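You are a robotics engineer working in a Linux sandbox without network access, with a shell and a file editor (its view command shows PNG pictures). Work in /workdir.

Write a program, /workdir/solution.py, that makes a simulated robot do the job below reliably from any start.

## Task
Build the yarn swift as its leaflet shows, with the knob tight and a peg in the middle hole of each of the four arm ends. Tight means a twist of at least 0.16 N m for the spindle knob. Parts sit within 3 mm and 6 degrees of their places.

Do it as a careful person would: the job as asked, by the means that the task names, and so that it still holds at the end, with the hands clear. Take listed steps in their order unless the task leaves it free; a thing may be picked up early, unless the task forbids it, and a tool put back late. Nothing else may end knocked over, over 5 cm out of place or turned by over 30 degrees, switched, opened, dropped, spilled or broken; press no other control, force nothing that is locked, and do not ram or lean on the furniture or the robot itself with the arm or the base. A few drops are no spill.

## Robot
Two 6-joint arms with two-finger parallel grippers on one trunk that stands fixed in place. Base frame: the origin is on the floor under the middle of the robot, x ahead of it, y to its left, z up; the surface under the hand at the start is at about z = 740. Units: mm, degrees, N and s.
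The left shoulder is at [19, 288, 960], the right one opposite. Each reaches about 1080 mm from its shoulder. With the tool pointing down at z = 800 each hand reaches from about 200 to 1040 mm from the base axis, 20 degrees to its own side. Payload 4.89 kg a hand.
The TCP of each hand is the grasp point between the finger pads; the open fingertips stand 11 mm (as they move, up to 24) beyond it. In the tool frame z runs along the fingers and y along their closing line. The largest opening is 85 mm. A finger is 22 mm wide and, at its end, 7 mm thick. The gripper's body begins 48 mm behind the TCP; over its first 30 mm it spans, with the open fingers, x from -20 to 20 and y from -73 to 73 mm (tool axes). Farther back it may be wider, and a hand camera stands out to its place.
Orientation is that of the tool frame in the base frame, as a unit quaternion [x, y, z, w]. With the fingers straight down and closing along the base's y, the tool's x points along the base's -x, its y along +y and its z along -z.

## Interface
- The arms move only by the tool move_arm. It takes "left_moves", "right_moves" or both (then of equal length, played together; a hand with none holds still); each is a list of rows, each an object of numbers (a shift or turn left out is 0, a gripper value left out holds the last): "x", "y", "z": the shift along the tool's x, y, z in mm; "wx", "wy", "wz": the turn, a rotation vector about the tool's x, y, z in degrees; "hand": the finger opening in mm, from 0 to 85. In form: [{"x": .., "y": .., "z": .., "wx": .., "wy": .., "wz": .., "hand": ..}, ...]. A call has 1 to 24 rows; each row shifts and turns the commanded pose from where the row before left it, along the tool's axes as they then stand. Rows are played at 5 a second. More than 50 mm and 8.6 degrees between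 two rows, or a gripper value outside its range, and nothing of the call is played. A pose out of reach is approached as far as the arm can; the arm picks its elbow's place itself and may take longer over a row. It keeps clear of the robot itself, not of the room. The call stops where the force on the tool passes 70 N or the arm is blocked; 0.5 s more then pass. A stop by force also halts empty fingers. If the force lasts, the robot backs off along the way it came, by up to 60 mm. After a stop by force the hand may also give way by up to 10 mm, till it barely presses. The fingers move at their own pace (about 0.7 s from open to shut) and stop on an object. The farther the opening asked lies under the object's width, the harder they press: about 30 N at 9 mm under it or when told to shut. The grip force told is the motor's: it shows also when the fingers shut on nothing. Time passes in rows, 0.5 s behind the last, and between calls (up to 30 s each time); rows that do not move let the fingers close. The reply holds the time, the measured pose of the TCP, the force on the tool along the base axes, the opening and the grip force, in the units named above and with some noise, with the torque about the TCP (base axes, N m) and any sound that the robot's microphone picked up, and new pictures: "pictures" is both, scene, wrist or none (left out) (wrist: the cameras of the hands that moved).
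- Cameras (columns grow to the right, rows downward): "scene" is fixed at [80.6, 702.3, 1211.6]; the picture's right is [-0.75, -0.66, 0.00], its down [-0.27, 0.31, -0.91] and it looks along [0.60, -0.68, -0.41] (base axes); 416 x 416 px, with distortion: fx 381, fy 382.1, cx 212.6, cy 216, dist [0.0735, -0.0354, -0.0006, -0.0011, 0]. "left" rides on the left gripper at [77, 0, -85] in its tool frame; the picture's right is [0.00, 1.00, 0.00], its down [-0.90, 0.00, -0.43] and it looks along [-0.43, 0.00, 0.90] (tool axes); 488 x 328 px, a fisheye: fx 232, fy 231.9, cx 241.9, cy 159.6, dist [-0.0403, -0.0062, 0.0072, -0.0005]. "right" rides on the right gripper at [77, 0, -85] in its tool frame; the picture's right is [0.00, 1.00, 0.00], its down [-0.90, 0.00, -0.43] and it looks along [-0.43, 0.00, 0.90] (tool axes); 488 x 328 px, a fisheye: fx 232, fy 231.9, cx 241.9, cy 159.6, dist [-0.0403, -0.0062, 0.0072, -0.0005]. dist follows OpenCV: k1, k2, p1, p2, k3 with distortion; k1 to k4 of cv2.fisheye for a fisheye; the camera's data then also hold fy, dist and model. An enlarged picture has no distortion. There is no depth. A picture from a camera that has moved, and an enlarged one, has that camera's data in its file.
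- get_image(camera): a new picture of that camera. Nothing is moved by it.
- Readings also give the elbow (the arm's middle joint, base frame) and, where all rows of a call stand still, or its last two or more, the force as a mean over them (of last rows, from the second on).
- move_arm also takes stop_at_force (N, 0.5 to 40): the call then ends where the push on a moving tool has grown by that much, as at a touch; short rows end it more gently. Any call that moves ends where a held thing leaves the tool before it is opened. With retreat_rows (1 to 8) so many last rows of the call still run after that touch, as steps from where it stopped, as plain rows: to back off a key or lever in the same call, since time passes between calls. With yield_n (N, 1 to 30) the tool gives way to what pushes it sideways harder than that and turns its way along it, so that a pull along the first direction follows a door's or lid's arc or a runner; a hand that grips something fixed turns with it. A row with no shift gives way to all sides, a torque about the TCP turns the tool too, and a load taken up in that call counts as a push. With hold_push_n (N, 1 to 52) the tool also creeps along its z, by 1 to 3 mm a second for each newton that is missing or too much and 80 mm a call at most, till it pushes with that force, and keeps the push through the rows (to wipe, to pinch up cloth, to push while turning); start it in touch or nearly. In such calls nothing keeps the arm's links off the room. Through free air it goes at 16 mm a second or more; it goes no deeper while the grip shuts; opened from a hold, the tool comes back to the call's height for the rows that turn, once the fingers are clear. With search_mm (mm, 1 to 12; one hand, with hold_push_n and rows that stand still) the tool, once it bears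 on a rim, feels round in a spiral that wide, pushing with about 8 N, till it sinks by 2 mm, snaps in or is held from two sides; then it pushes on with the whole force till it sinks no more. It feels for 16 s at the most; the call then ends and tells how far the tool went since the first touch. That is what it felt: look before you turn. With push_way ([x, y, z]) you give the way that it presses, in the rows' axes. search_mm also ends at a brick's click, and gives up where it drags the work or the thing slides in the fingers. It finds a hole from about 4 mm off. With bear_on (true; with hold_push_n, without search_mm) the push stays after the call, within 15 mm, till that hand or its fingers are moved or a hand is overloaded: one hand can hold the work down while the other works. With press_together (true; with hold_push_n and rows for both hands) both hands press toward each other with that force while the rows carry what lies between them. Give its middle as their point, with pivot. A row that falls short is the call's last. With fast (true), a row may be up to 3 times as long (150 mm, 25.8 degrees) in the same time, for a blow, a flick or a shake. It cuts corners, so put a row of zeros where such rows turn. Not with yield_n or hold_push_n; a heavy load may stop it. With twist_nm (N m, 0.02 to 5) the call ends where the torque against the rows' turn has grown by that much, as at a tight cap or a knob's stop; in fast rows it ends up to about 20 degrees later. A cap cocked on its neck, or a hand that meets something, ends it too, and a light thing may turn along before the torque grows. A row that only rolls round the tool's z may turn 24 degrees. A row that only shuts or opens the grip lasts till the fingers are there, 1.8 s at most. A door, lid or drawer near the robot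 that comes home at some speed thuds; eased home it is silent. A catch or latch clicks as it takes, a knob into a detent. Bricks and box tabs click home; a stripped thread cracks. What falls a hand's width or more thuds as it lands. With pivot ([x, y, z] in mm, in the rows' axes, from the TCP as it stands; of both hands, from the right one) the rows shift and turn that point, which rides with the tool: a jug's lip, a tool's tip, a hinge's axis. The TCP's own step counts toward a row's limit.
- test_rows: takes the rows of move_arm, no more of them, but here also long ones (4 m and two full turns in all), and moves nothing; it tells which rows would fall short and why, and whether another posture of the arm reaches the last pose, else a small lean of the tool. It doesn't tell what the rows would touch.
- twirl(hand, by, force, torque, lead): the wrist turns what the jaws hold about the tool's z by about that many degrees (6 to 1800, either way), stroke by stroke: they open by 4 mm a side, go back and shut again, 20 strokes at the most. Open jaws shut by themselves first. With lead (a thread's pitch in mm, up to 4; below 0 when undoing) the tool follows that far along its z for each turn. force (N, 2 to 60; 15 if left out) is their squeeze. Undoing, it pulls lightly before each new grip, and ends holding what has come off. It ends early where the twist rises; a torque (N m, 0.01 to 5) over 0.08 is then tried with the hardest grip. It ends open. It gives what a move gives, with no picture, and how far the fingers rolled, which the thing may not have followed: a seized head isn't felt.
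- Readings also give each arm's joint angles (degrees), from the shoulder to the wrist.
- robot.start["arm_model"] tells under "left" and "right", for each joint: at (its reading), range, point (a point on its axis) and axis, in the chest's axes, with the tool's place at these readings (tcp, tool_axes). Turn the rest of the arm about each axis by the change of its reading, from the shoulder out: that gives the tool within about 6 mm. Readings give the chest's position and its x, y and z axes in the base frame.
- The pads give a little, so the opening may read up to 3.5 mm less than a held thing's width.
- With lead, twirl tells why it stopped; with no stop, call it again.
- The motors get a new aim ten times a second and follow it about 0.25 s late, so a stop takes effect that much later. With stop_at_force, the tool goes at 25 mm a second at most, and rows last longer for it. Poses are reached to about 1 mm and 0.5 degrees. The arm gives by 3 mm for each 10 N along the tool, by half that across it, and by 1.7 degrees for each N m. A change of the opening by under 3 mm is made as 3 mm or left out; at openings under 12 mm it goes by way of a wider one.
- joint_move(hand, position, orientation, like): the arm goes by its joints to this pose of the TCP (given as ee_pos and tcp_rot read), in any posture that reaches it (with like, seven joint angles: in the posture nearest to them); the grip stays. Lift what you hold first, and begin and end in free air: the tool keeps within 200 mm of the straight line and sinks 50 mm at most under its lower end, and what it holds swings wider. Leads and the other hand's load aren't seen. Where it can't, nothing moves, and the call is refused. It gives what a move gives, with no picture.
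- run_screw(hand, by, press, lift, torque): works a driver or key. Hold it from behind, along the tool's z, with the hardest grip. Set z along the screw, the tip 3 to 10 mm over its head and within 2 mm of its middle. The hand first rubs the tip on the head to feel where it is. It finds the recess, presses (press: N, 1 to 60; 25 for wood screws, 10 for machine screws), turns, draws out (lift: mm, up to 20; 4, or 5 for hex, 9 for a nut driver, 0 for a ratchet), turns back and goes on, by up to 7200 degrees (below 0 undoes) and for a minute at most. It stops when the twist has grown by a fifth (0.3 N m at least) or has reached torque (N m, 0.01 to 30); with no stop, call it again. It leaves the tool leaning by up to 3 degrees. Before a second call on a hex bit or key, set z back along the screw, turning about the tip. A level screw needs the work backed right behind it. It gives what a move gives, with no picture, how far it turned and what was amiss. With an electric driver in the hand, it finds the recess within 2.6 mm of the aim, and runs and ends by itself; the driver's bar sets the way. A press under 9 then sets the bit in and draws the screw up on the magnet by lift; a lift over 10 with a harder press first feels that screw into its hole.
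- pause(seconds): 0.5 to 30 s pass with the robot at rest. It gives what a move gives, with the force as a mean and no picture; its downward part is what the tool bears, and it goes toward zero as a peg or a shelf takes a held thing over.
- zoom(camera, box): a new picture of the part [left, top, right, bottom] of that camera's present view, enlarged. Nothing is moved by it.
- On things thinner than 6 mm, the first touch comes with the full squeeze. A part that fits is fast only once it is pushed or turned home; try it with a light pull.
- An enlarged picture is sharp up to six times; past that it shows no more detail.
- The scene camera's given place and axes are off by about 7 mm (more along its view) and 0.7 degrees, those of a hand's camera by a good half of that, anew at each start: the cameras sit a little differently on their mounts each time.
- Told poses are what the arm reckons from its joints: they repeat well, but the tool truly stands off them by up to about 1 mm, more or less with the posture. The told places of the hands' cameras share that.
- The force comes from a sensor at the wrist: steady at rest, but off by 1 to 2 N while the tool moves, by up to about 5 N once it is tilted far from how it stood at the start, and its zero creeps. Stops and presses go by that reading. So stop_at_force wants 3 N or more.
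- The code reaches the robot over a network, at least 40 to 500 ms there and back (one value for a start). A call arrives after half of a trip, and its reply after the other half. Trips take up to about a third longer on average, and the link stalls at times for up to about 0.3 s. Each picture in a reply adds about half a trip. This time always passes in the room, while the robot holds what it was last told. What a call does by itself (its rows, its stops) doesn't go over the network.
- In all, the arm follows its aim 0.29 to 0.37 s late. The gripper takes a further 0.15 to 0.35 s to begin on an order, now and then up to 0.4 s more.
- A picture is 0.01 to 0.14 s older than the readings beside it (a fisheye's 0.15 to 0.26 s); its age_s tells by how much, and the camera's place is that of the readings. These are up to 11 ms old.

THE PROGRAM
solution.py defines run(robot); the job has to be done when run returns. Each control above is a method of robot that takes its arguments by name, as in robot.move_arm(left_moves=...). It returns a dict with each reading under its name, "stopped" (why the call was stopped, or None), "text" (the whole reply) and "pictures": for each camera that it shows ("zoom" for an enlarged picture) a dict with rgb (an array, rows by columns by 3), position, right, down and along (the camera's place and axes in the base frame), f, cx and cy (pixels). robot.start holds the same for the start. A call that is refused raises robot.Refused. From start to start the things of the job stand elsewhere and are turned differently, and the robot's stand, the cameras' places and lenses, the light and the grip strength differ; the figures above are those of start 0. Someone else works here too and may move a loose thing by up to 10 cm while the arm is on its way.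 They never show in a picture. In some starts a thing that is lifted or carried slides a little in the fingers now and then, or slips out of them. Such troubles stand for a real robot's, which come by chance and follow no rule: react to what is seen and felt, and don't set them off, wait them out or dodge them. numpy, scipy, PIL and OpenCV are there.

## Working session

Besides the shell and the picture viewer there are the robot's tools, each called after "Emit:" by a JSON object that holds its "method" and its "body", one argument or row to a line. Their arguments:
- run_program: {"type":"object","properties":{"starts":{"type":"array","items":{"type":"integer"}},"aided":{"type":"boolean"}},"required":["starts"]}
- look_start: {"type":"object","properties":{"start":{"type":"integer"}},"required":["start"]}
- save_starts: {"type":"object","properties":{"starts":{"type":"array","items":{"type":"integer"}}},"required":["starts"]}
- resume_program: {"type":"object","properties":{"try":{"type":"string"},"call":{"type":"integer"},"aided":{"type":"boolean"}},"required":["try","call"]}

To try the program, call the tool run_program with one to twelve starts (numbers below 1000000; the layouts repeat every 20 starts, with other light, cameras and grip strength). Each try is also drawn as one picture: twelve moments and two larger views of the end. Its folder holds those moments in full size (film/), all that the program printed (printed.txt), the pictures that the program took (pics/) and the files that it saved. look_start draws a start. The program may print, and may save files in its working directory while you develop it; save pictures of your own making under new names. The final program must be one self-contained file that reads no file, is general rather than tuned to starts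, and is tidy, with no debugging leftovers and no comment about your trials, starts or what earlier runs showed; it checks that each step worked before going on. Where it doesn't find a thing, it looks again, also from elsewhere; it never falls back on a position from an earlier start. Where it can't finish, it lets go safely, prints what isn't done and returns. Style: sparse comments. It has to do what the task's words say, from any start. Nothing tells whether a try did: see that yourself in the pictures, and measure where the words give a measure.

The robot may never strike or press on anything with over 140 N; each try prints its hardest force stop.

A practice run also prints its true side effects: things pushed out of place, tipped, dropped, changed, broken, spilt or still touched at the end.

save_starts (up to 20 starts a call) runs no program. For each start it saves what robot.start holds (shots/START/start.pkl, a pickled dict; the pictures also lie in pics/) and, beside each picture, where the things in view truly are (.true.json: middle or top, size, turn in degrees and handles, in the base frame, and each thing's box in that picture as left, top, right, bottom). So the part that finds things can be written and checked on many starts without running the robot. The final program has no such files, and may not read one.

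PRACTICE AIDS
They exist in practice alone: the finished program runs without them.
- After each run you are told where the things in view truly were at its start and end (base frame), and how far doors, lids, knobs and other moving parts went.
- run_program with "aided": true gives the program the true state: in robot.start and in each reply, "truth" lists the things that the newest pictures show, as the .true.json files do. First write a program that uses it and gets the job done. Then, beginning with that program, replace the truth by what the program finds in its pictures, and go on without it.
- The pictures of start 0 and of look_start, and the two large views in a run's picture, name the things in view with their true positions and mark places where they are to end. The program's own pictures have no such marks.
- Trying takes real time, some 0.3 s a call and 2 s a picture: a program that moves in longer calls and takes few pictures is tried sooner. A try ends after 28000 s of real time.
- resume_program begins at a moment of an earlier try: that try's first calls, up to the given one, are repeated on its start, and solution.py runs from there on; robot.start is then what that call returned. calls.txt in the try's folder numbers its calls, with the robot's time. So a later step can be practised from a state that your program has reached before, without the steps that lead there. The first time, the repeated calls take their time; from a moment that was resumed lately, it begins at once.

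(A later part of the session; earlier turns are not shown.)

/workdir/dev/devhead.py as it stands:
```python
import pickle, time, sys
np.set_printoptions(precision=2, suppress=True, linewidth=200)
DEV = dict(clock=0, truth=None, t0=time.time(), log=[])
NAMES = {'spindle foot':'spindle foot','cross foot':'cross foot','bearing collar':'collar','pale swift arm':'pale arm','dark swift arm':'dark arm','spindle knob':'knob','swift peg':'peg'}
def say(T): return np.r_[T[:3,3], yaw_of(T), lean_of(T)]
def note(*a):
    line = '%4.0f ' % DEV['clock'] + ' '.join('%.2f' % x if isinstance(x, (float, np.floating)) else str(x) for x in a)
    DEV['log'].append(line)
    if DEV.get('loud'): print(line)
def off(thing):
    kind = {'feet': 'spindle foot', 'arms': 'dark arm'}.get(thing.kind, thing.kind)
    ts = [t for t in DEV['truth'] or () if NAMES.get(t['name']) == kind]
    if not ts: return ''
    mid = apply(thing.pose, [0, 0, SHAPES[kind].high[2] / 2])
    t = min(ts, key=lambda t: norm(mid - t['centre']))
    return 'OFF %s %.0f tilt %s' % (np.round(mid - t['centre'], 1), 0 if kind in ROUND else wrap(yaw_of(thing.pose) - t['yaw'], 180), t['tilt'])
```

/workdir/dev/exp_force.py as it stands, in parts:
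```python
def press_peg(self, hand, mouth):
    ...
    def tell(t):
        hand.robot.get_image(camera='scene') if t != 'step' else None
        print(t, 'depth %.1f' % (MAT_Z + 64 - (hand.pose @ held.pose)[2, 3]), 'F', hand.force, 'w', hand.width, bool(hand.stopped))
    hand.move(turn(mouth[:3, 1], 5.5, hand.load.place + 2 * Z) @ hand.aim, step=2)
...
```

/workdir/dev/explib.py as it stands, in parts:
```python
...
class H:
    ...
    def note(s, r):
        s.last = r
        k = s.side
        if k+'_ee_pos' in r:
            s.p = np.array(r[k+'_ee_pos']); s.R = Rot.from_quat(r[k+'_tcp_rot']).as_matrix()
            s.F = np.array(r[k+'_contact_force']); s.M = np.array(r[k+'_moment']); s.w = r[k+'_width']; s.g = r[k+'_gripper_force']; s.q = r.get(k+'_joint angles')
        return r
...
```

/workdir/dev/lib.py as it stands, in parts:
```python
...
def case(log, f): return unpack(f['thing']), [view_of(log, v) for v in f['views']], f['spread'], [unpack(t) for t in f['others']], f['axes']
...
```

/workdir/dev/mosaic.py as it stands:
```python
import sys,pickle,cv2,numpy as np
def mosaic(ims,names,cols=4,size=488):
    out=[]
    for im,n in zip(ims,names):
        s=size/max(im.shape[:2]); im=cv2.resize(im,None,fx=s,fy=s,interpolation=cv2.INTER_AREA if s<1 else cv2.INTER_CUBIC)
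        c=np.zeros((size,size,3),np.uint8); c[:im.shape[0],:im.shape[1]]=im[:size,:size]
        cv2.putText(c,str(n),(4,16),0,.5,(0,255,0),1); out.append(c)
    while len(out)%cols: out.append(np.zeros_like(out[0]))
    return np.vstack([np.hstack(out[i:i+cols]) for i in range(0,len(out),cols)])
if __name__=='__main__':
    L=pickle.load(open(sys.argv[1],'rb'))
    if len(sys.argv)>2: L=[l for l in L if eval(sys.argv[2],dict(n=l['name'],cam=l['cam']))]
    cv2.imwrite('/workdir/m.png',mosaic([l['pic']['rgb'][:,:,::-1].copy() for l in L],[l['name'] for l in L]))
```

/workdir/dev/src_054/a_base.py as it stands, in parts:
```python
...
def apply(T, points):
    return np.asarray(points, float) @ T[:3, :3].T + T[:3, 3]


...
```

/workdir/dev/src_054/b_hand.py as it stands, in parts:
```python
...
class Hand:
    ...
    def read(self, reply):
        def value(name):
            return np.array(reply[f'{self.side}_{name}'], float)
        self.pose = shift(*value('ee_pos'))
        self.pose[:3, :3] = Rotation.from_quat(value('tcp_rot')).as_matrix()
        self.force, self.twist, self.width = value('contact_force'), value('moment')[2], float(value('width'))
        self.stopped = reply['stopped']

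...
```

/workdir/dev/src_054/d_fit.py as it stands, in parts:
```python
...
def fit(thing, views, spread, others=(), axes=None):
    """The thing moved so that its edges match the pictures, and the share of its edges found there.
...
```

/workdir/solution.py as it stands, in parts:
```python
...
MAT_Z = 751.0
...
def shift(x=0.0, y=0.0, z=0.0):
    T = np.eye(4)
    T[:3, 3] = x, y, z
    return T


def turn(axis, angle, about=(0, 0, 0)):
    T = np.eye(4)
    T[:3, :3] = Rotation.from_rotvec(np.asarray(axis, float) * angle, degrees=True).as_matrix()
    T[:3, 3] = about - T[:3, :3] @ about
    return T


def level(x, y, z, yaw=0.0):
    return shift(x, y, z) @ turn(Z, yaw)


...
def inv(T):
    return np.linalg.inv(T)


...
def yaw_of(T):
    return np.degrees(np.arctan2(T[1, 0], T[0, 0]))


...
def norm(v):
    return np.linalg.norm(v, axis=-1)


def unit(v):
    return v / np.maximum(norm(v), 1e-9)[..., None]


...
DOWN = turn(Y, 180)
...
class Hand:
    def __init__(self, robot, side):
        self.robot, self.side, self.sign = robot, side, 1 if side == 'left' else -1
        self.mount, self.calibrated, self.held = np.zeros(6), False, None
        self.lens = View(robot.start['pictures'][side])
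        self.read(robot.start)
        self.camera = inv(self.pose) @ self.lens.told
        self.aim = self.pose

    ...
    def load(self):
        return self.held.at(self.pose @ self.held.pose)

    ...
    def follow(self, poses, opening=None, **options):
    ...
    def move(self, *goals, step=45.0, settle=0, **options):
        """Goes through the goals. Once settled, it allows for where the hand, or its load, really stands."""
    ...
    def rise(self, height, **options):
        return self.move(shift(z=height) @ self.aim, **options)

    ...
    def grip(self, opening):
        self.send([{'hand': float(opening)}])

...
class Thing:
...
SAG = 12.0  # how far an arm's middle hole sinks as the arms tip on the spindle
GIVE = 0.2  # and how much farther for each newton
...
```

Emit:
{"method": "run_program", "body": {
  "starts": [140,141,142,143,144,145,146,147,148,149]
}}

```text
start 140: the program ran to its end; ended at 826 s after 502 calls; force stops 0; side effects: none; picture: runs/054_start140/film.png
truly, at the start (base frame, mm): spindle foot middle [786.0, 3.0, 790.0], turned 80.0 degrees; cross foot middle [677.0, 273.0, 760.0], turned 92.0 degrees; bearing collar middle [597.0, 314.0, 766.0], turned 39.0 degrees; pale swift arm middle [526.0, 248.0, 759.0], turned -89.0 degrees; dark swift arm middle [595.0, -135.0, 759.0], turned -89.0 degrees; swift peg middle [691.0, -213.0, 810.0], turned -89.0 degrees; swift peg middle [692.0, -273.0, 810.0], turned -89.0 degrees; swift peg middle [751.0, -212.0, 810.0], turned -89.0 degrees; swift peg middle [752.0, -272.0, 810.0], turned -89.0 degrees; spindle knob middle [667.0, -95.0, 764.0], turned -16.0 degrees; swift board middle [665.0, 61.0, 753.0], turned -89.0 degrees
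truly, at the end (base frame, mm): spindle foot middle [651.0, 51.0, 790.0], turned 125.0 degrees; cross foot middle [651.0, 50.0, 760.0], turned 35.0 degrees; bearing collar middle [651.0, 51.0, 784.0], turned 21.0 degrees; pale swift arm middle [652.0, 51.0, 807.0], turned 124.0 degrees; dark swift arm middle [651.0, 51.0, 807.0], turned 34.0 degrees; swift peg middle [769.0, 132.0, 859.0], turned 79.0 degrees; swift peg middle [571.0, 169.0, 859.0], turned 80.0 degrees; swift peg middle [534.0, -29.0, 859.0], turned -71.0 degrees; swift peg middle [732.0, -67.0, 859.0], turned 169.0 degrees; spindle knob middle [651.0, 51.0, 830.0], turned -6.0 degrees
The swift is built.

start 141: the program ran to its end; ended at 872 s after 483 calls; force stops 0; side effects: none; picture: runs/054_start141/film.png
truly, at the start (base frame, mm): spindle foot middle [887.0, -127.0, 790.0], turned 89.0 degrees; cross foot middle [851.0, 211.0, 760.0], turned -86.0 degrees; bearing collar middle [732.0, 283.0, 766.0], turned -125.0 degrees; pale swift arm middle [625.0, 200.0, 759.0], turned -90.0 degrees; dark swift arm middle [683.0, -185.0, 759.0], turned -90.0 degrees; swift peg middle [776.0, -266.0, 810.0], turned -90.0 degrees; swift peg middle [776.0, -326.0, 810.0], turned -90.0 degrees; swift peg middle [836.0, -267.0, 810.0], turned -90.0 degrees; swift peg middle [836.0, -327.0, 810.0], turned -90.0 degrees; spindle knob middle [748.0, -137.0, 764.0], turned 74.0 degrees; swift board middle [759.0, 9.0, 753.0], turned -90.0 degrees
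truly, at the end (base frame, mm): spindle foot middle [731.0, 53.0, 790.0], turned 133.0 degrees; cross foot middle [731.0, 52.0, 760.0], turned -137.0 degrees; bearing collar middle [731.0, 53.0, 784.0], turned -110.0 degrees; pale swift arm middle [731.0, 53.0, 807.0], turned 132.0 degrees; dark swift arm middle [731.0, 53.0, 807.0], turned 42.0 degrees; swift peg middle [836.0, 149.0, 859.0], turned 88.0 degrees; swift peg middle [826.0, -53.0, 859.0], turned 87.0 degrees; swift peg middle [625.0, -43.0, 859.0], turned -63.0 degrees; swift peg middle [634.0, 159.0, 859.0], turned 87.0 degrees; spindle knob middle [731.0, 53.0, 830.0], turned 111.0 degrees
The swift is built.

start 142: the program ran to its end; ended at 724 s after 475 calls; force stops 0; side effects: none; picture: runs/054_start142/film.png
truly, at the start (base frame, mm): spindle foot middle [802.0, -34.0, 790.0], turned 86.0 degrees; cross foot middle [655.0, 480.0, 760.0], turned -118.0 degrees; bearing collar middle [778.0, 371.0, 766.0], turned -100.0 degrees; pale swift arm middle [521.0, 350.0, 759.0], turned -91.0 degrees; dark swift arm middle [577.0, -36.0, 759.0], turned -91.0 degrees; swift peg middle [670.0, -117.0, 810.0], turned -91.0 degrees; swift peg middle [670.0, -177.0, 810.0], turned -91.0 degrees; swift peg middle [730.0, -118.0, 810.0], turned -91.0 degrees; swift peg middle [730.0, -178.0, 810.0], turned -91.0 degrees; spindle knob middle [632.0, 23.0, 764.0], turned -90.0 degrees; swift board middle [654.0, 158.0, 753.0], turned -91.0 degrees; yellow baby jumper middle [972.0, -109.0, 769.0], its own corners (two of the hem, then the upper outer ends) [[931.0, -38.0, 746.0], [1038.0, -219.0, 749.0], [1023.0, -79.0, 748.0], [1015.0, -81.0, 745.0]], the middle of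 its top edge [1009.0, -52.0, 759.0], 21% lying open; finishing basket middle [975.0, -125.0, 780.0], turned -90.0 degrees
truly, at the end (base frame, mm): spindle foot middle [617.0, 139.0, 790.0], turned 20.0 degrees; cross foot middle [617.0, 140.0, 760.0], turned 110.0 degrees; bearing collar middle [617.0, 139.0, 784.0], turned -126.0 degrees; pale swift arm middle [617.0, 139.0, 807.0], turned -159.0 degrees; dark swift arm middle [617.0, 139.0, 807.0], turned -69.0 degrees; swift peg middle [484.0, 87.0, 859.0], turned -114.0 degrees; swift peg middle [669.0, 6.0, 859.0], turned -23.0 degrees; swift peg middle [751.0, 191.0, 859.0], turned -24.0 degrees; swift peg middle [566.0, 272.0, 859.0], turned -25.0 degrees; spindle knob middle [617.0, 139.0, 830.0], turned -76.0 degrees
The swift is built.

start 143: the program ran to its end; ended at 699 s after 482 calls; force stops 0; side effects: none; picture: runs/054_start143/film.png
truly, at the start (base frame, mm): spindle foot middle [747.0, -21.0, 790.0], turned 65.0 degrees; cross foot middle [747.0, 302.0, 760.0], turned 86.0 degrees; bearing collar middle [609.0, 251.0, 766.0], turned -84.0 degrees; pale swift arm middle [513.0, 192.0, 759.0], turned -90.0 degrees; dark swift arm middle [562.0, -2.0, 759.0], turned -91.0 degrees; swift peg middle [668.0, -273.0, 810.0], turned -90.0 degrees; swift peg middle [668.0, -333.0, 810.0], turned -90.0 degrees; swift peg middle [728.0, -273.0, 810.0], turned -90.0 degrees; swift peg middle [728.0, -333.0, 810.0], turned -90.0 degrees; spindle knob middle [639.0, -147.0, 764.0], turned 119.0 degrees; swift board middle [648.0, 2.0, 753.0], turned -90.0 degrees; yellow baby jumper middle [972.0, -259.0, 769.0], its own corners (two of the hem, then the upper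 outer ends) [[931.0, -188.0, 746.0], [1038.0, -369.0, 749.0], [1023.0, -229.0, 748.0], [1015.0, -231.0, 745.0]], the middle of its top edge [1009.0, -202.0, 759.0], 21% lying open; finishing basket middle [975.0, -275.0, 780.0], turned -90.0 degrees
truly, at the end (base frame, mm): spindle foot middle [629.0, 0.0, 790.0], turned 121.0 degrees; cross foot middle [629.0, 0.0, 760.0], turned 31.0 degrees; bearing collar middle [629.0, 0.0, 784.0], turned -114.0 degrees; pale swift arm middle [629.0, -1.0, 807.0], turned -59.0 degrees; dark swift arm middle [629.0, 0.0, 807.0], turned -149.0 degrees; swift peg middle [506.0, -77.0, 871.0], turned -103.0 degrees; swift peg middle [703.0, -123.0, 859.0], turned -103.0 degrees; swift peg middle [751.0, 74.0, 858.0], turned -60.0 degrees; swift peg middle [556.0, 122.0, 859.0], turned -13.0 degrees; spindle knob middle [629.0, 0.0, 830.0], turned 143.0 degrees
Not done: a peg is stuck 11 mm short of home

start 144: the program ran to its end; ended at 814 s after 483 calls; force stops 0; side effects: none; picture: runs/054_start144/film.png
truly, at the start (base frame, mm): spindle foot middle [883.0, 69.0, 790.0], turned -77.0 degrees; cross foot middle [791.0, 358.0, 760.0], turned -93.0 degrees; bearing collar middle [894.0, 313.0, 766.0], turned -43.0 degrees; pale swift arm middle [634.0, 254.0, 759.0], turned -91.0 degrees; dark swift arm middle [691.0, -132.0, 759.0], turned -91.0 degrees; swift peg middle [784.0, -213.0, 810.0], turned -91.0 degrees; swift peg middle [784.0, -273.0, 810.0], turned -91.0 degrees; swift peg middle [844.0, -213.0, 810.0], turned -91.0 degrees; swift peg middle [844.0, -273.0, 810.0], turned -91.0 degrees; spindle knob middle [748.0, -118.0, 764.0], turned 88.0 degrees; swift board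 middle [767.0, 63.0, 753.0], turned -91.0 degrees
truly, at the end (base frame, mm): spindle foot middle [734.0, 42.0, 790.0], turned -159.0 degrees; cross foot middle [733.0, 42.0, 760.0], turned -69.0 degrees; bearing collar middle [734.0, 42.0, 784.0], turned -72.0 degrees; pale swift arm middle [734.0, 42.0, 807.0], turned 23.0 degrees; dark swift arm middle [734.0, 42.0, 807.0], turned 113.0 degrees; swift peg middle [866.0, 98.0, 859.0], turned 68.0 degrees; swift peg middle [678.0, 174.0, 859.0], turned 54.0 degrees; swift peg middle [601.0, -13.0, 859.0], turned -68.0 degrees; swift peg middle [789.0, -90.0, 859.0], turned 158.0 degrees; spindle knob middle [734.0, 42.0, 830.0], turned 105.0 degrees
The swift is built.

start 145: the program ran to its end; ended at 873 s after 529 calls; force stops 0; side effects: none; picture: runs/054_start145/film.png
truly, at the start (base frame, mm): spindle foot middle [670.0, 237.0, 790.0], turned 5.0 degrees; cross foot middle [645.0, 415.0, 760.0], turned -90.0 degrees; bearing collar middle [583.0, 481.0, 766.0], turned 72.0 degrees; pale swift arm middle [475.0, 350.0, 759.0], turned -90.0 degrees; dark swift arm middle [536.0, -35.0, 759.0], turned -90.0 degrees; swift peg middle [630.0, -115.0, 810.0], turned -90.0 degrees; swift peg middle [630.0, -175.0, 810.0], turned -90.0 degrees; swift peg middle [690.0, -115.0, 810.0], turned -90.0 degrees; swift peg middle [690.0, -175.0, 810.0], turned -90.0 degrees; spindle knob middle [590.0, -33.0, 764.0], turned -35.0 degrees; swift board middle [610.0, 160.0, 753.0], turned -90.0 degrees; yellow baby jumper middle [922.0, -109.0, 769.0], its own corners (two of the hem, then the upper outer ends) [[881.0, -38.0, 746.0], [988.0, -220.0, 749.0], [973.0, -80.0, 748.0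], [965.0, -81.0, 745.0]], the middle of its top edge [959.0, -52.0, 759.0], 21% lying open; finishing basket middle [925.0, -125.0, 780.0], turned -90.0 degrees; swift leaflet middle [925.0, 264.0, 873.0], turned -92.0 degrees
truly, at the end (base frame, mm): spindle foot middle [594.0, 120.0, 790.0], turned -62.0 degrees; cross foot middle [594.0, 120.0, 760.0], turned 28.0 degrees; bearing collar middle [594.0, 120.0, 784.0], turned 48.0 degrees; pale swift arm middle [594.0, 120.0, 807.0], turned -63.0 degrees; dark swift arm middle [594.0, 120.0, 807.0], turned -152.0 degrees; swift peg middle [468.0, 52.0, 859.0], turned -107.0 degrees; swift peg middle [719.0, 188.0, 859.0], turned -48.0 degrees; swift peg middle [660.0, -7.0, 859.0], turned -82.0 degrees; swift peg middle [528.0, 247.0, 859.0], turned -18.0 degrees; spindle knob middle [594.0, 120.0, 830.0], turned -14.0 degrees
Mishap: the collar slipped out of the fingers
The swift is built.

start 146: the program ran to its end; ended at 842 s after 502 calls; force stops 0; side effects: none; picture: runs/054_start146/film.png
truly, at the start (base frame, mm): spindle foot middle [721.0, 81.0, 790.0], turned -130.0 degrees; cross foot middle [699.0, 395.0, 760.0], turned -154.0 degrees; bearing collar middle [712.0, 261.0, 766.0], turned -55.0 degrees; pale swift arm middle [525.0, 250.0, 759.0], turned -90.0 degrees; dark swift arm middle [586.0, -135.0, 759.0], turned -90.0 degrees; swift peg middle [680.0, -215.0, 810.0], turned -90.0 degrees; swift peg middle [680.0, -275.0, 810.0], turned -90.0 degrees; swift peg middle [740.0, -215.0, 810.0], turned -90.0 degrees; swift peg middle [740.0, -275.0, 810.0], turned -90.0 degrees; spindle knob middle [636.0, -125.0, 764.0], turned -98.0 degrees; swift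 board middle [660.0, 60.0, 753.0], turned -90.0 degrees; swift leaflet middle [960.0, 185.0, 873.0], turned -90.0 degrees
truly, at the end (base frame, mm): spindle foot middle [632.0, 133.0, 790.0], turned -70.0 degrees; cross foot middle [632.0, 133.0, 760.0], turned -160.0 degrees; bearing collar middle [632.0, 133.0, 784.0], turned -61.0 degrees; pale swift arm middle [632.0, 134.0, 807.0], turned 110.0 degrees; dark swift arm middle [632.0, 134.0, 807.0], turned -160.0 degrees; swift peg middle [584.0, 268.0, 859.0], turned 155.0 degrees; swift peg middle [767.0, 181.0, 859.0], turned 154.0 degrees; swift peg middle [498.0, 86.0, 859.0], turned -56.0 degrees; swift peg middle [680.0, -1.0, 859.0], turned 155.0 degrees; spindle knob middle [632.0, 133.0, 830.0], turned -71.0 degrees
The swift is built.

start 147: the program ran to its end; ended at 776 s after 518 calls; force stops 0; side effects: none; picture: runs/054_start147/film.png
truly, at the start (base frame, mm): spindle foot middle [867.0, 166.0, 790.0], turned 94.0 degrees; cross foot middle [770.0, 415.0, 760.0], turned 94.0 degrees; bearing collar middle [708.0, 436.0, 766.0], turned -170.0 degrees; pale swift arm middle [615.0, 295.0, 759.0], turned -88.0 degrees; dark swift arm middle [687.0, -88.0, 759.0], turned -88.0 degrees; swift peg middle [783.0, -165.0, 810.0], turned -88.0 degrees; swift peg middle [785.0, -225.0, 810.0], turned -88.0 degrees; swift peg middle [843.0, -163.0, 810.0], turned -88.0 degrees; swift peg middle [845.0, -223.0, 810.0], turned -88.0 degrees; spindle knob middle [768.0, -67.0, 764.0], turned 115.0 degrees; swift board middle [755.0, 109.0, 753.0], turned -88.0 degrees; swift leaflet middle [1065.0, 241.0, 873.0], turned -87.0 degrees
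truly, at the end (base frame, mm): spindle foot middle [726.0, 70.0, 790.0], turned 29.0 degrees; cross foot middle [726.0, 70.0, 760.0], turned 119.0 degrees; bearing collar middle [726.0, 70.0, 784.0], turned 180.0 degrees; pale swift arm middle [726.0, 70.0, 807.0], turned 29.0 degrees; dark swift arm middle [726.0, 70.0, 807.0], turned 119.0 degrees; swift peg middle [851.0, 139.0, 859.0], turned 73.0 degrees; swift peg middle [656.0, 195.0, 859.0], turned 59.0 degrees; swift peg middle [601.0, 1.0, 859.0], turned -77.0 degrees; swift peg middle [795.0, -55.0, 859.0], turned 163.0 degrees; spindle knob middle [726.0, 70.0, 830.0], turned 134.0 degrees
Mishap: the collar is not where it should be
The swift is built.

start 148: the program ran to its end; ended at 870 s after 490 calls; force stops 0; side effects: none; picture: runs/054_start148/film.png
truly, at the start (base frame, mm): spindle foot middle [826.0, 63.0, 790.0], turned 122.0 degrees; cross foot middle [823.0, 410.0, 760.0], turned -56.0 degrees; bearing collar middle [686.0, 377.0, 766.0], turned -31.0 degrees; pale swift arm middle [619.0, 295.0, 759.0], turned -89.0 degrees; dark swift arm middle [688.0, -89.0, 759.0], turned -89.0 degrees; swift peg middle [784.0, -166.0, 810.0], turned -89.0 degrees; swift peg middle [786.0, -226.0, 810.0], turned -89.0 degrees; swift peg middle [844.0, -165.0, 810.0], turned -89.0 degrees; swift peg middle [846.0, -225.0, 810.0], turned -89.0 degrees; spindle knob middle [768.0, -92.0, 764.0], turned -89.0 degrees; swift board middle [758.0, 108.0, 753.0], turned -89.0 degrees
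truly, at the end (base frame, mm): spindle foot middle [728.0, 69.0, 790.0], turned 135.0 degrees; cross foot middle [728.0, 69.0, 760.0], turned 45.0 degrees; bearing collar middle [729.0, 69.0, 784.0], turned -98.0 degrees; pale swift arm middle [728.0, 69.0, 807.0], turned 134.0 degrees; dark swift arm middle [728.0, 69.0, 807.0], turned -136.0 degrees; swift peg middle [831.0, 169.0, 859.0], turned 90.0 degrees; swift peg middle [829.0, -34.0, 859.0], turned 74.0 degrees; swift peg middle [626.0, -31.0, 859.0], turned -75.0 degrees; swift peg middle [628.0, 170.0, 859.0], turned 90.0 degrees; spindle knob middle [728.0, 69.0, 830.0], turned -52.0 degrees
The swift is built.

start 149: the program ran to its end; ended at 741 s after 553 calls; force stops 0; side effects: none; picture: runs/054_start149/film.png
truly, at the start (base frame, mm): spindle foot middle [905.0, 171.0, 790.0], turned -83.0 degrees; cross foot middle [794.0, 413.0, 760.0], turned 12.0 degrees; bearing collar middle [798.0, 308.0, 766.0], turned -149.0 degrees; pale swift arm middle [632.0, 303.0, 759.0], turned -90.0 degrees; dark swift arm middle [690.0, -83.0, 759.0], turned -90.0 degrees; swift peg middle [784.0, -163.0, 810.0], turned -90.0 degrees; swift peg middle [783.0, -223.0, 810.0], turned -90.0 degrees; swift peg middle [844.0, -164.0, 810.0], turned -90.0 degrees; swift peg middle [843.0, -224.0, 810.0], turned -90.0 degrees; spindle knob middle [765.0, -56.0, 764.0], turned 142.0 degrees; swift board middle [766.0, 112.0, 753.0], turned -90.0 degrees
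truly, at the end (base frame, mm): spindle foot middle [736.0, 71.0, 790.0], turned -126.0 degrees; cross foot middle [736.0, 72.0, 760.0], turned -36.0 degrees; bearing collar middle [736.0, 71.0, 784.0], turned -159.0 degrees; pale swift arm middle [736.0, 71.0, 807.0], turned 54.0 degrees; dark swift arm middle [736.0, 71.0, 807.0], turned 144.0 degrees; swift peg middle [821.0, 186.0, 859.0], turned 99.0 degrees; swift peg middle [852.0, -14.0, 859.0], turned 83.0 degrees; swift peg middle [652.0, -44.0, 859.0], turned -82.0 degrees; swift peg middle [621.0, 156.0, 859.0], turned -97.0 degrees; spindle knob middle [736.0, 71.0, 830.0], turned 153.0 degrees
Mishap: the spindle foot is not where it should be
Mishap: a peg did not stay in its hole
The swift is built.
```

```bash
cd /workdir; cmp solution.py dev/final_054.py && echo same; awk '$1>=370' runs/054_start143/calls.txt | awk '{printf "%s:%s:%s ", $1,$2,substr($4,1,1)}'; echo; python3 - <<'EOF'
import json,glob,re
import numpy as np
fs=sorted(glob.glob('/workdir/runs/054_start143/pics/*.json'))
for f in fs[-38:]:
    d=json.load(open(f)); p=np.array(d['position']); a=np.array(d['along']); t=(815-p[2])/a[2]
    print(f.split('/')[-1][:3], np.round(p), np.round(p+a*t)[:2], end=' | ')
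EOF
```

```text
same
370:503.1:m 371:504.3:m 372:505.4:m 373:506.2:m 374:507.6:m 375:509.2:m 376:509.4:z 377:509.6:z 378:512.2:m 379:517.2:m 380:517.4:z 381:520.3:m 382:520.4:z 383:523.0:m 384:524.5:m 385:525.7:m 386:528.9:m 387:529.0:z 388:529.2:z 389:531.0:m 390:531.0:z 391:531.2:z 392:531.5:z 393:533.2:m 394:534.1:m 395:537.7:m 396:539.8:m 397:541.4:m 398:545.3:m 399:549.0:m 400:551.8:m 401:553.1:m 402:554.8:m 403:554.9:z 404:558.1:m 405:558.2:z 406:561.2:m 407:561.3:z 408:563.9:m 409:565.2:m 410:566.5:m 411:569.4:m 412:569.5:z 413:569.6:z 414:571.4:m 415:571.5:z 416:571.7:z 417:572.0:z 418:573.6:m 419:574.5:m 420:578.1:m 421:580.2:m 422:582.5:m 423:586.4:m 424:590.3:m 425:593.2:m 426:595.1:m 427:596.8:m 428:596.9:z 429:601.5:m 430:601.6:z 431:604.6:m 432:604.7:z 433:607.3:m 434:608.8:m 435:610.1:m 436:615.7:m 437:618.0:m 438:618.1:z 439:618.3:z 440:620.1:m 441:620.1:z 442:620.3:z 443:620.6:z 444:622.2:m 445:623.1:m 446:626.5:m 447:628.6:m 448:630.9:m 449:634.7:m 450:638.6:m 451:641.5:m 452:643.2:m 453:644.9:m 454:645.0:z 455:650.2:m 456:650.3:z 457:653.4:m 458:653.5:z 459:656.1:m 460:657.6:m 461:658.9:m 462:663.9:m 463:664.0:z 464:664.1:z 465:665.9:m 466:666.0:z 467:666.1:z 468:666.5:z 469:668.0:m 470:669.0:m 471:672.9:m 472:675.0:m 473:678.3:m 474:682.2:m 475:686.1:m 476:689.0:m 477:690.7:m 478:692.4:m 479:692.5:z 480:693.9:m 481:695.0:m 482:698.7:m 
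234 [584. -39. 958.] [641.  -2.] | 240 [ 580.  -41. 1007.] [661.  10.] | 242 [ 570.    1. 1000.] [658.   2.] | 243 [ 570.    1. 1000.] [658.   2.] | 418 [ 654.   73. 1001.] [626. -10.] | 419 [ 654.   73. 1001.] [626. -10.] | 422 [ 612. -327.  995.] [ 673. -265.] | 424 [ 613. -327.  950.] [ 659. -280.] | 430 [ 465. -156.  998.] [ 540. -108.] | 431 [ 465. -156.  998.] [ 540. -108.] | 433 [ 441. -117.  998.] [517. -69.] | 434 [ 441. -117.  998.] [517. -69.] | 435 [ 441. -117.  998.] [517. -69.] | 447 [ 439. -118. 1040.] [536. -55.] | 449 [ 613. -278.  996.] [ 675. -338.] | 451 [ 612. -278.  952.] [ 659. -323.] | 456 [625. -80. 999.] [ 673. -154.] | 457 [625. -80. 999.] [ 673. -154.] | 459 [663. -57. 999.] [ 710. -131.] | 460 [663. -57. 999.] [ 710. -131.] | 461 [663. -57. 999.] [ 710. -131.] | 473 [ 662.  -56. 1024.] [ 714. -141.] | 475 [ 674. -387.  996.] [ 734. -324.] | 477 [ 674. -387.  952.] [ 720. -340.] | 484 [ 553.   34. 1002.] [505. 111.] | 485 [ 553.   34. 1002.] [505. 111.] | 487 [ 594.   59. 1000.] [546. 135.] | 488 [ 594.   59. 1000.] [546. 135.] | 489 [ 594.   59. 1000.] [546. 135.] | 500 [ 596.   63. 1025.] [543. 145.] | 503 [ 649. -272. 1000.] [ 737. -273.] | 505 [ 649. -272.  953.] [ 715. -273.] | 510 [710.   0. 999.] [786.  43.] | 511 [710.   0. 999.] [786.  43.] | 513 [688.  39. 999.] [764.  82.] | 514 [688.  39. 999.] [764.  82.] | 515 [688.  39. 998.] [764.  82.] | 527 [ 687.   39. 1023.] [769.  86.] | 
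```

```bash
cd /workdir && cat > dev/pegprobe.py <<'EOF'


def run(robot):
    np.set_printoptions(precision=2, suppress=True)
    start = robot.pause(seconds=.5)
    start['pictures'] = {s: robot.get_image(camera=s)['pictures'][s] for s in ('left', 'right')}
    robot.start = start
    hand = Hand(robot, SIDE)
    def truth():
        r = robot.get_image(camera=SIDE)
        ts = r['truth']
        return min((t for t in ts if t['name'] == 'swift peg'), key=lambda t: norm(np.subtract(t['centre'], hand.pose[:3, 3]))), ts
    peg, ts = truth()
    hand.held = Thing('peg', DOWN @ shift(z=peg['centre'][2] - 57.5 - hand.pose[2, 3]))
    hub = np.array([t for t in ts if 'arm' in t['name']][0]['centre'])
    out = unit((hand.load.place - hub) * [1, 1, 0]); axis = np.cross(Z, out)
    def depth(): return MAT_Z + 64 - SAG - hand.load.place[2] - GIVE * hand.force[2]
    def tell(tag):
        r = robot.pause(seconds=.5); M = np.array(r[SIDE + '_moment']); F = np.array(r[SIDE + '_contact_force'])
        Mt = M + np.cross((hand.pose[:3, 3] - hand.load.place) / 1000, F)
        peg, ts = truth(); B = np.array([out, axis, Z])
        print(tag, 'tip', B @ (hand.load.place - hub * [1, 1, 0]), 'depth %.1f' % depth(), 'F', B @ hand.force, 'Mtip', B @ Mt, 'lean', np.degrees(B[:2] @ hand.load.pose[:3, 2]), 'peg', peg['centre'][2], peg['tilt'],
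              [(t['name'][:4], t['tilt']) for t in ts if 'arm' in t['name'] or 'spindle foot' in t['name']])
    def rock(force, axis=axis, amp=1, bias=0):
        angles, pivot = (0, 0, 0, 0, 1, 2, 3, 2, 1, 0, -1, -2, -3, -2, -1, 0), hand.load.place + 6 * Z
        hand.follow([turn(axis, angle * amp, pivot) @ hand.aim for angle in angles], hold_push_n=force)
        tell('rock %d' % force)
    def finish():
        hand.move(level(*(hub + 145 * out)[:2], MAT_Z + 63.5 - depth(), yaw_of(hand.load.pose)) @ inv(hand.held.pose), step=2, settle=2)
        held, hand.held = hand.held, None
        hand.grip(30); hand.rise(70, step=25, settle=2); hand.held = held
        tell('free')
    print('held', hand.held.place, 'out', out); tell('resumed')
    exec(SCRIPT, {**globals(), **locals()})
EOF
cat > /tmp/s.py <<'EOF'
SIDE = 'right'
SCRIPT = '''
hand.rise(MAT_Z + 41 - hand.load.place[2], step=1.5, stop_at_force=3); tell('touch')
hand.move(turn(axis, 5.5, hand.load.place + 2 * Z) @ hand.aim, step=2); tell('lean')
hand.move(shift(*-24 * hand.load.pose[:3, 2]) @ hand.aim, step=2, stop_at_force=8); tell('push')
for f in (15, 19, 19, 24): rock(f)
finish()
'''
EOF
cat dev/final_054.py dev/pegprobe.py /tmp/s.py > solution.py; python3 -m py_compile solution.py
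```

```text
(no output)
```

Emit:
{"method": "resume_program", "body": {
  "try": "054_start143",
  "call": 394,
  "aided": true
}}

```text
start 143: the program ran to its end; ended at 576 s after 32 calls; force stops 0; side effects: none; picture: runs/055_start143/film.png
truly, at the start (base frame, mm): spindle foot middle [747.0, -21.0, 790.0], turned 65.0 degrees; cross foot middle [747.0, 302.0, 760.0], turned 86.0 degrees; bearing collar middle [609.0, 251.0, 766.0], turned -84.0 degrees; pale swift arm middle [513.0, 192.0, 759.0], turned -90.0 degrees; dark swift arm middle [562.0, -2.0, 759.0], turned -91.0 degrees; swift peg middle [668.0, -273.0, 810.0], turned -90.0 degrees; swift peg middle [668.0, -333.0, 810.0], turned -90.0 degrees; swift peg middle [728.0, -273.0, 810.0], turned -90.0 degrees; swift peg middle [728.0, -333.0, 810.0], turned -90.0 degrees; spindle knob middle [639.0, -147.0, 764.0], turned 119.0 degrees; swift board middle [648.0, 2.0, 753.0], turned -90.0 degrees; yellow baby jumper middle [972.0, -259.0, 769.0], its own corners (two of the hem, then the upper outer ends) [[931.0, -188.0, 746.0], [1038.0, -369.0, 749.0], [1023.0, -229.0, 748.0], [1015.0, -231.0, 745.0]], the middle of its top edge [1009.0, -202.0, 759.0], 21% lying open; finishing basket middle [975.0, -275.0, 780.0], turned -90.0 degrees
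truly, at the end (base frame, mm): spindle foot middle [632.0, 1.0, 790.0], turned 120.0 degrees; cross foot middle [632.0, 1.0, 760.0], turned 31.0 degrees; bearing collar middle [632.0, 1.0, 784.0], turned -115.0 degrees; pale swift arm middle [632.0, 1.0, 807.0], turned -59.0 degrees; dark swift arm middle [632.0, 1.0, 808.0], turned -149.0 degrees; swift peg middle [507.0, -74.0, 862.0], turned -103.0 degrees; swift peg middle [668.0, -333.0, 810.0], turned -90.0 degrees; swift peg middle [728.0, -273.0, 810.0], turned -90.0 degrees; swift peg middle [728.0, -333.0, 810.0], turned -90.0 degrees; spindle knob middle [632.0, 1.0, 830.0], turned 142.0 degrees; swift board middle [648.0, 2.0, 753.0], turned -90.0 degrees
held [-0.   0.  78.8] out [-0.86 -0.51  0.  ]
resumed tip [142.77   0.   819.54] depth -16.5 F [-0.41 -1.85 -0.3 ] Mtip [ 0.41 -0.16 -0.  ] lean [1.79 0.47] peg 877.0 2 [('spin', 0), ('pale', 0), ('dark', 0)]
touch tip [142.53   0.08 802.94] depth -0.0 F [-0.12 -1.56  0.4 ] Mtip [ 0.36 -0.04 -0.  ] lean [1.76 0.36] peg 861.0 2 [('spin', 0), ('pale', 0), ('dark', 5)]
lean tip [142.12   0.07 803.8 ] depth -0.8 F [-0.07 -0.89  0.2 ] Mtip [ 0.2  -0.04 -0.03] lean [7.03 0.62] peg 861.0 7 [('spin', 0), ('pale', 0), ('dark', 5)]
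push tip [142.17  -0.43 801.1 ] depth 1.2 F [-0.34 -0.38  3.6 ] Mtip [ 0.14 -0.12 -0.03] lean [7.03 0.62] peg 859.0 7 [('spin', 0), ('pale', 1), ('dark', 6)]
rock 15 tip [140.62  -0.31 798.21] depth 2.1 F [ 3.02 -0.41 13.2 ] Mtip [ 0.17 -0.09 -0.03] lean [7.11 0.48] peg 856.0 6 [('spin', 1), ('pale', 2), ('dark', 7)]
rock 19 tip [139.85  -0.12 797.16] depth 2.3 F [ 3.48 -0.8  17.8 ] Mtip [ 0.26  0.01 -0.03] lean [7.36 0.53] peg 855.0 6 [('spin', 1), ('pale', 2), ('dark', 8)]
rock 19 tip [139.34   0.27 797.3 ] depth 2.1 F [ 3.09 -0.68 18.  ] Mtip [ 0.15  0.01 -0.04] lean [7.63 0.22] peg 855.0 6 [('spin', 1), ('pale', 2), ('dark', 8)]
rock 24 tip [138.9    0.23 796.  ] depth 2.1 F [ 4.19 -0.99 24.6 ] Mtip [ 0.24  0.02 -0.04] lean [7.58 0.47] peg 854.0 6 [('spin', 1), ('pale', 3), ('dark', 8)]
free tip [146.02  -0.48 871.8 ] depth -68.7 F [-0.81 -0.57 -0.5 ] Mtip [ 0.14 -0.15  0.  ] lean [-0.25 -0.05] peg 862.0 0 [('spin', 0), ('pale', 0), ('dark', 4)]
```

```bash
cd /workdir && cat > /tmp/t2.py <<'EOF'
exec(open('/workdir/dev/lib.py').read())
import glob
for path in sorted(glob.glob('/workdir/runs/03[3-6]*/log.pkl') + glob.glob('/workdir/runs/04[15]*/log.pkl') + glob.glob('/workdir/runs/051*/log.pkl')):
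    run = path.split('/')[-2]
    log = load(run); out = []
    for f in log['fits']:
        if f['thing'][0] == 'peg' and f['axes'] is not None and f['spread'][4] == 5 and f['spread'][2] == 14 and f['truth']:
            t, vs, sp, o, ax = case(log, f)
            tr = min((x for x in f['truth'] if x['name'] == 'swift peg'), key=lambda x: norm(apply(t.pose, [0, 0, 57.5]) - x['centre']))
            if tr['tilt'] > 3 or t.place[2] < 815: continue
            nar, s2 = fit(t, vs, (0, 1, 14, 0.7, 0.6, 0.7), o, ax)
            def d(T):
                m = inv(ax)[:3, :3] @ (T[:3, 3] - t.place); return '%4.1f,%4.1f' % (m[0], m[2])
            out.append('[%s %.2f|%s %.2f|t%d]' % (d(f['out']), f['share'], d(nar.pose), s2, tr['tilt']))
    print(run[:3] + run[9:], ' '.join(out[:5]))
EOF
timeout 560 python3 /tmp/t2.py
```

```text
03320 [ 0.4,-0.4 0.84| 0.3,-0.4 0.82|t0] [ 0.1, 0.1 0.86| 0.1, 0.1 0.86|t1] [-0.3,-1.5 0.80|-0.3,-1.5 0.75|t1] [ 0.2,-0.1 0.89| 0.1,-0.1 0.89|t0]
03322 [-0.2, 0.8 0.74|-0.2, 0.7 0.85|t0] [ 0.6,-0.1 0.82| 0.4,-0.1 0.70|t0] [ 0.4, 0.1 0.89| 0.4, 0.1 0.83|t1] [ 0.0, 0.6 0.81| 0.0, 0.6 0.83|t0]
03331 
03332 [ 0.4, 0.1 0.83| 0.2, 0.2 0.87|t0] [-0.1, 0.7 0.67|-0.1, 0.7 0.70|t0] [ 0.3,-0.0 0.69| 0.2,-0.3 0.76|t1] [ 0.2,-0.8 0.82| 0.4,-0.3 0.77|t0]
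03333 [-0.1, 0.0 0.88|-0.1,-0.1 0.76|t0] [ 0.3,-0.3 0.78| 0.2,-0.2 0.72|t0] [ 0.1, 0.2 0.74| 0.1, 0.2 0.72|t0] [ 0.3, 0.1 0.79| 0.3, 0.0 0.82|t0]
03334 [ 0.1,-3.9 0.88| 0.0,-3.8 0.85|t0] [-0.0,-0.6 0.90|-0.0,-0.6 0.86|t0] [-0.1, 0.2 0.77|-0.1, 0.3 0.79|t1] [ 0.9,-0.3 0.74| 0.6,-0.1 0.70|t1]
03335 [ 0.6,-0.3 0.80| 0.5,-0.3 0.90|t0] [-0.1, 0.5 0.79|-0.1, 0.5 0.84|t0] [ 0.4, 0.9 0.80| 0.3, 0.9 0.85|t0] [ 0.4,-0.3 0.88| 0.3,-0.3 0.88|t1]
03336 [-0.0,-4.6 0.88|-0.0,-4.6 0.90|t0] [ 0.2, 0.6 0.80| 0.1, 0.6 0.78|t0] [-0.1, 0.6 0.81|-0.1, 0.6 0.81|t1] [ 0.1,-3.5 0.90| 0.1,-3.5 0.87|t0] [-0.1, 0.7 0.90|-0.1, 0.7 0.92|t0]
03337 [ 0.5,-0.7 0.82| 0.4,-0.7 0.85|t0] [-0.1, 0.8 0.89|-0.1, 0.9 0.86|t0] [-0.0,-1.9 0.78|-0.0,-1.8 0.80|t1] [ 0.3,-0.7 0.87| 0.3,-0.7 0.88|t0]
03338 [ 0.1,-0.2 0.79| 0.1,-0.2 0.85|t0] [-0.3, 0.7 0.74|-0.2, 0.7 0.89|t0] [-0.3, 0.9 0.73|-0.3, 0.8 0.73|t0] [ 0.2,-0.4 0.88| 0.2,-0.4 0.88|t0]
03339 [-0.1,-0.2 0.70| 0.2, 0.1 0.60|t0] [-0.1, 0.1 0.82|-0.1, 0.1 0.80|t0] [ 0.3,-1.9 0.72| 0.2,-2.0 0.68|t0] [-0.1, 0.1 0.80|-0.0, 0.2 0.82|t0]
03341 [-0.3, 0.7 0.77|-0.2, 0.7 0.79|t0] [-0.1,-1.6 0.62|-0.1,-1.6 0.62|t0] [ 0.2, 0.4 0.73| 0.1, 0.2 0.63|t0] [ 0.2, 0.6 0.83| 0.1, 0.5 0.84|t1]
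03431 [ 0.8,-0.6 0.90| 0.5,-0.5 0.85|t0] [ 0.2, 0.3 0.76| 0.2, 0.3 0.76|t0] [-0.1, 0.9 0.86|-0.1, 0.9 0.89|t1] [ 0.1, 0.5 0.83| 0.1, 0.5 0.83|t0]
03515 
03642 [-0.0, 0.4 0.81|-0.0, 0.3 0.81|t0] [ 0.7,-1.0 0.85| 0.6,-1.0 0.85|t0] [ 2.8,-1.6 0.52| 0.4,-0.4 0.71|t0]
03643 [-0.2, 0.3 0.85|-0.1, 0.3 0.80|t0] [ 0.0,-0.2 0.76| 0.0,-0.2 0.79|t0] [ 0.1, 0.1 0.90| 0.0, 0.2 0.87|t0] [ 0.1,-0.2 0.90| 0.1,-0.2 0.90|t0]
03644 [ 0.3,-2.3 0.89| 0.3,-2.3 0.89|t1] [ 0.1, 0.2 0.78|-0.2,-0.5 0.68|t0] [ 0.3,-0.2 0.91| 0.3,-0.2 0.89|t1] [ 0.3, 0.1 0.88| 0.2, 0.1 0.90|t0]
03645 [ 0.3, 0.1 0.83| 0.3, 0.1 0.86|t1] [-0.0,-0.3 0.85| 0.0,-0.3 0.87|t0]
03646 
03647 [ 0.9,-0.2 0.74| 0.7,-0.1 0.80|t1] [-0.1, 1.3 0.69|-0.0, 1.3 0.71|t0] [ 0.1,-0.1 0.78| 0.1,-0.1 0.81|t0] [-0.3, 0.3 0.76|-0.2, 0.3 0.78|t0]
03648 [ 0.3,-0.3 0.81| 0.3,-0.2 0.67|t0] [-0.2, 0.9 0.65|-0.1, 0.9 0.63|t0] [ 0.1, 0.4 0.83| 0.1, 0.4 0.83|t0] [ 0.1, 0.9 0.59| 0.1, 0.9 0.58|t0]
03649 [ 0.3, 0.2 0.94| 0.2, 0.2 0.94|t1] [ 0.1, 0.0 0.71| 0.1, 0.1 0.80|t0] [ 0.1, 0.1 0.85| 0.1, 0.1 0.85|t1] [ 0.4,-2.0 0.92| 0.4,-1.9 0.85|t1]
03650 [ 0.3, 0.1 0.86| 0.2, 0.1 0.83|t0] [-0.1, 0.7 0.85|-0.1, 0.7 0.88|t0] [-0.0, 0.4 0.82|-0.0, 0.4 0.80|t0] [ 0.1, 0.0 0.90| 0.1, 0.0 0.90|t1]
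03651 [-0.0,-0.6 0.73| 0.2,-0.1 0.79|t0] [-0.3, 0.4 0.77|-0.3, 0.4 0.81|t1] [-0.1,-0.3 0.88|-0.1,-0.3 0.91|t0] [-0.4, 0.8 0.80|-0.3, 0.8 0.85|t0]
041104 [ 0.5,-0.1 0.75| 0.4,-0.1 0.72|t0] [-0.1, 0.4 0.71|-0.1, 0.4 0.71|t0] [-0.3, 0.4 0.72|-0.3, 0.3 0.69|t0] [ 0.2, 0.1 0.95| 0.1,-0.0 0.89|t0]
041107 [ 0.0, 0.1 0.76| 0.0, 0.1 0.76|t1] [-0.1, 0.7 0.76|-0.1, 0.7 0.87|t0] [ 0.0, 0.3 0.92| 0.0, 0.3 0.95|t1] [ 0.5,-0.5 0.76| 0.4,-0.5 0.76|t1]
045104 [ 0.5,-0.2 0.79| 0.3,-0.2 0.82|t0] [-0.1, 0.0 0.69|-0.1, 0.0 0.71|t0] [-0.0, 0.6 0.92|-0.0, 0.6 0.94|t0] [ 0.0,-0.1 0.85| 0.0,-0.1 0.85|t0]
051121 [ 0.3, 0.3 0.71| 0.2, 0.3 0.71|t1] [ 0.1, 0.2 0.91| 0.1, 0.2 0.94|t0] [-0.1, 1.2 0.77|-0.1, 1.1 0.78|t1] [ 0.3,-0.3 0.85| 0.3,-0.3 0.85|t0]
051122 [-0.3,-0.8 0.75|-0.2,-0.8 0.68|t1] [ 0.0, 0.4 0.76| 0.0, 0.4 0.84|t1] [-0.2,-1.2 0.76|-0.2,-1.1 0.76|t1] [-0.0,-3.1 0.87|-0.1,-3.4 0.79|t1]
051127 [ 0.0, 0.7 0.89|-0.0, 0.7 0.77|t0] [ 0.2,-0.3 0.95| 0.2,-0.3 0.89|t0] [-0.2,-5.2 0.78| 0.0,-4.8 0.62|t1] [ 0.3,-0.7 0.94| 0.2,-0.7 0.92|t0]
051128 [ 0.4, 0.0 0.88| 0.3, 0.0 0.89|t0] [-0.1,-0.8 0.75|-0.1,-0.8 0.75|t0] [ 0.4,-0.3 0.90| 0.2,-0.3 0.88|t0] [-0.1, 0.2 0.76|-0.1, 0.2 0.76|t0]
```

```bash
cd /workdir && cat > /tmp/s.py <<'EOF'
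SIDE = 'right'
SCRIPT = '''
hand.rise(MAT_Z + 41 - hand.load.place[2], step=1.5, stop_at_force=3)
hand.move(turn(axis, 5.5, hand.load.place + 2 * Z) @ hand.aim, step=2)
hand.move(shift(*-24 * hand.load.pose[:3, 2]) @ hand.aim, step=2, stop_at_force=8)
rock(15)
if depth() < 10: print('twist'); rock(15, hand.load.pose[:3, 2], 2.5)
if depth() < 10: print('cross'); rock(15, out)
if depth() < 10:
    hand.follow([hand.aim] * 2, search_mm=3, hold_push_n=15); tell('search')
rock(19)
finish()
'''
EOF
cat dev/final_054.py dev/pegprobe.py /tmp/s.py > solution.py; python3 -m py_compile solution.py
```

```text
(no output)
```

Emit:
{"method": "resume_program", "body": {
  "try": "054_start143",
  "call": 394,
  "aided": true
}}

```text
start 143: the program ran to its end; ended at 591 s after 29 calls; force stops 0; side effects: none; picture: runs/056_start143/film.png
truly, at the start (base frame, mm): spindle foot middle [747.0, -21.0, 790.0], turned 65.0 degrees; cross foot middle [747.0, 302.0, 760.0], turned 86.0 degrees; bearing collar middle [609.0, 251.0, 766.0], turned -84.0 degrees; pale swift arm middle [513.0, 192.0, 759.0], turned -90.0 degrees; dark swift arm middle [562.0, -2.0, 759.0], turned -91.0 degrees; swift peg middle [668.0, -273.0, 810.0], turned -90.0 degrees; swift peg middle [668.0, -333.0, 810.0], turned -90.0 degrees; swift peg middle [728.0, -273.0, 810.0], turned -90.0 degrees; swift peg middle [728.0, -333.0, 810.0], turned -90.0 degrees; spindle knob middle [639.0, -147.0, 764.0], turned 119.0 degrees; swift board middle [648.0, 2.0, 753.0], turned -90.0 degrees; yellow baby jumper middle [972.0, -259.0, 769.0], its own corners (two of the hem, then the upper outer ends) [[931.0, -188.0, 746.0], [1038.0, -369.0, 749.0], [1023.0, -229.0, 748.0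], [1015.0, -231.0, 745.0]], the middle of its top edge [1009.0, -202.0, 759.0], 21% lying open; finishing basket middle [975.0, -275.0, 780.0], turned -90.0 degrees
truly, at the end (base frame, mm): spindle foot middle [632.0, 1.0, 790.0], turned 120.0 degrees; cross foot middle [632.0, 1.0, 760.0], turned 31.0 degrees; bearing collar middle [632.0, 1.0, 784.0], turned -115.0 degrees; pale swift arm middle [632.0, 1.0, 807.0], turned -59.0 degrees; dark swift arm middle [632.0, 1.0, 808.0], turned -149.0 degrees; swift peg middle [506.0, -75.0, 862.0], turned -103.0 degrees; swift peg middle [668.0, -333.0, 810.0], turned -90.0 degrees; swift peg middle [728.0, -273.0, 810.0], turned -90.0 degrees; swift peg middle [728.0, -333.0, 810.0], turned -90.0 degrees; spindle knob middle [632.0, 1.0, 830.0], turned 142.0 degrees; swift board middle [648.0, 2.0, 753.0], turned -90.0 degrees
held [-0.   0.  78.8] out [-0.86 -0.51  0.  ]
resumed tip [142.77   0.   819.54] depth -16.5 F [-0.41 -1.85 -0.3 ] Mtip [ 0.41 -0.16 -0.  ] lean [1.79 0.47] peg 877.0 2 [('spin', 0), ('pale', 0), ('dark', 0)]
rock 15 tip [140.75  -0.27 797.93] depth 2.5 F [ 3.45 -1.25 13.  ] Mtip [ 0.33 -0.01 -0.05] lean [7.17 0.7 ] peg 855.0 6 [('spin', 1), ('pale', 2), ('dark', 7)]
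twist
rock 15 tip [140.22   0.19 797.98] depth 2.3 F [ 3.4  -0.75 13.6 ] Mtip [ 0.3   0.   -0.05] lean [7.47 0.51] peg 855.0 6 [('spin', 1), ('pale', 2), ('dark', 7)]
cross
rock 15 tip [139.96   0.01 797.86] depth 2.4 F [ 1.46 -0.87 13.9 ] Mtip [ 0.19 -0.07 -0.02] lean [7.36 0.56] peg 855.0 6 [('spin', 1), ('pale', 2), ('dark', 7)]
search tip [140.15   1.21 799.27] depth 2.2 F [ 3.31 -2.45  7.6 ] Mtip [ 0.37 -0.09 -0.05] lean [6.85 0.5 ] peg 857.0 6 [('spin', 0), ('pale', 2), ('dark', 6)]
rock 19 tip [137.33   2.42 796.84] depth 2.7 F [ 2.54 -1.99 17.3 ] Mtip [ 0.45 -0.02 -0.07] lean [7.3  0.33] peg 855.0 4 [('spin', 1), ('pale', 2), ('dark', 8)]
free tip [145.12  -0.98 873.5 ] depth -70.3 F [-1.05 -0.19 -1.1 ] Mtip [-0.   -0.26  0.  ] lean [-0.11  0.03] peg 862.0 1 [('spin', 0), ('pale', 0), ('dark', 3)]
```

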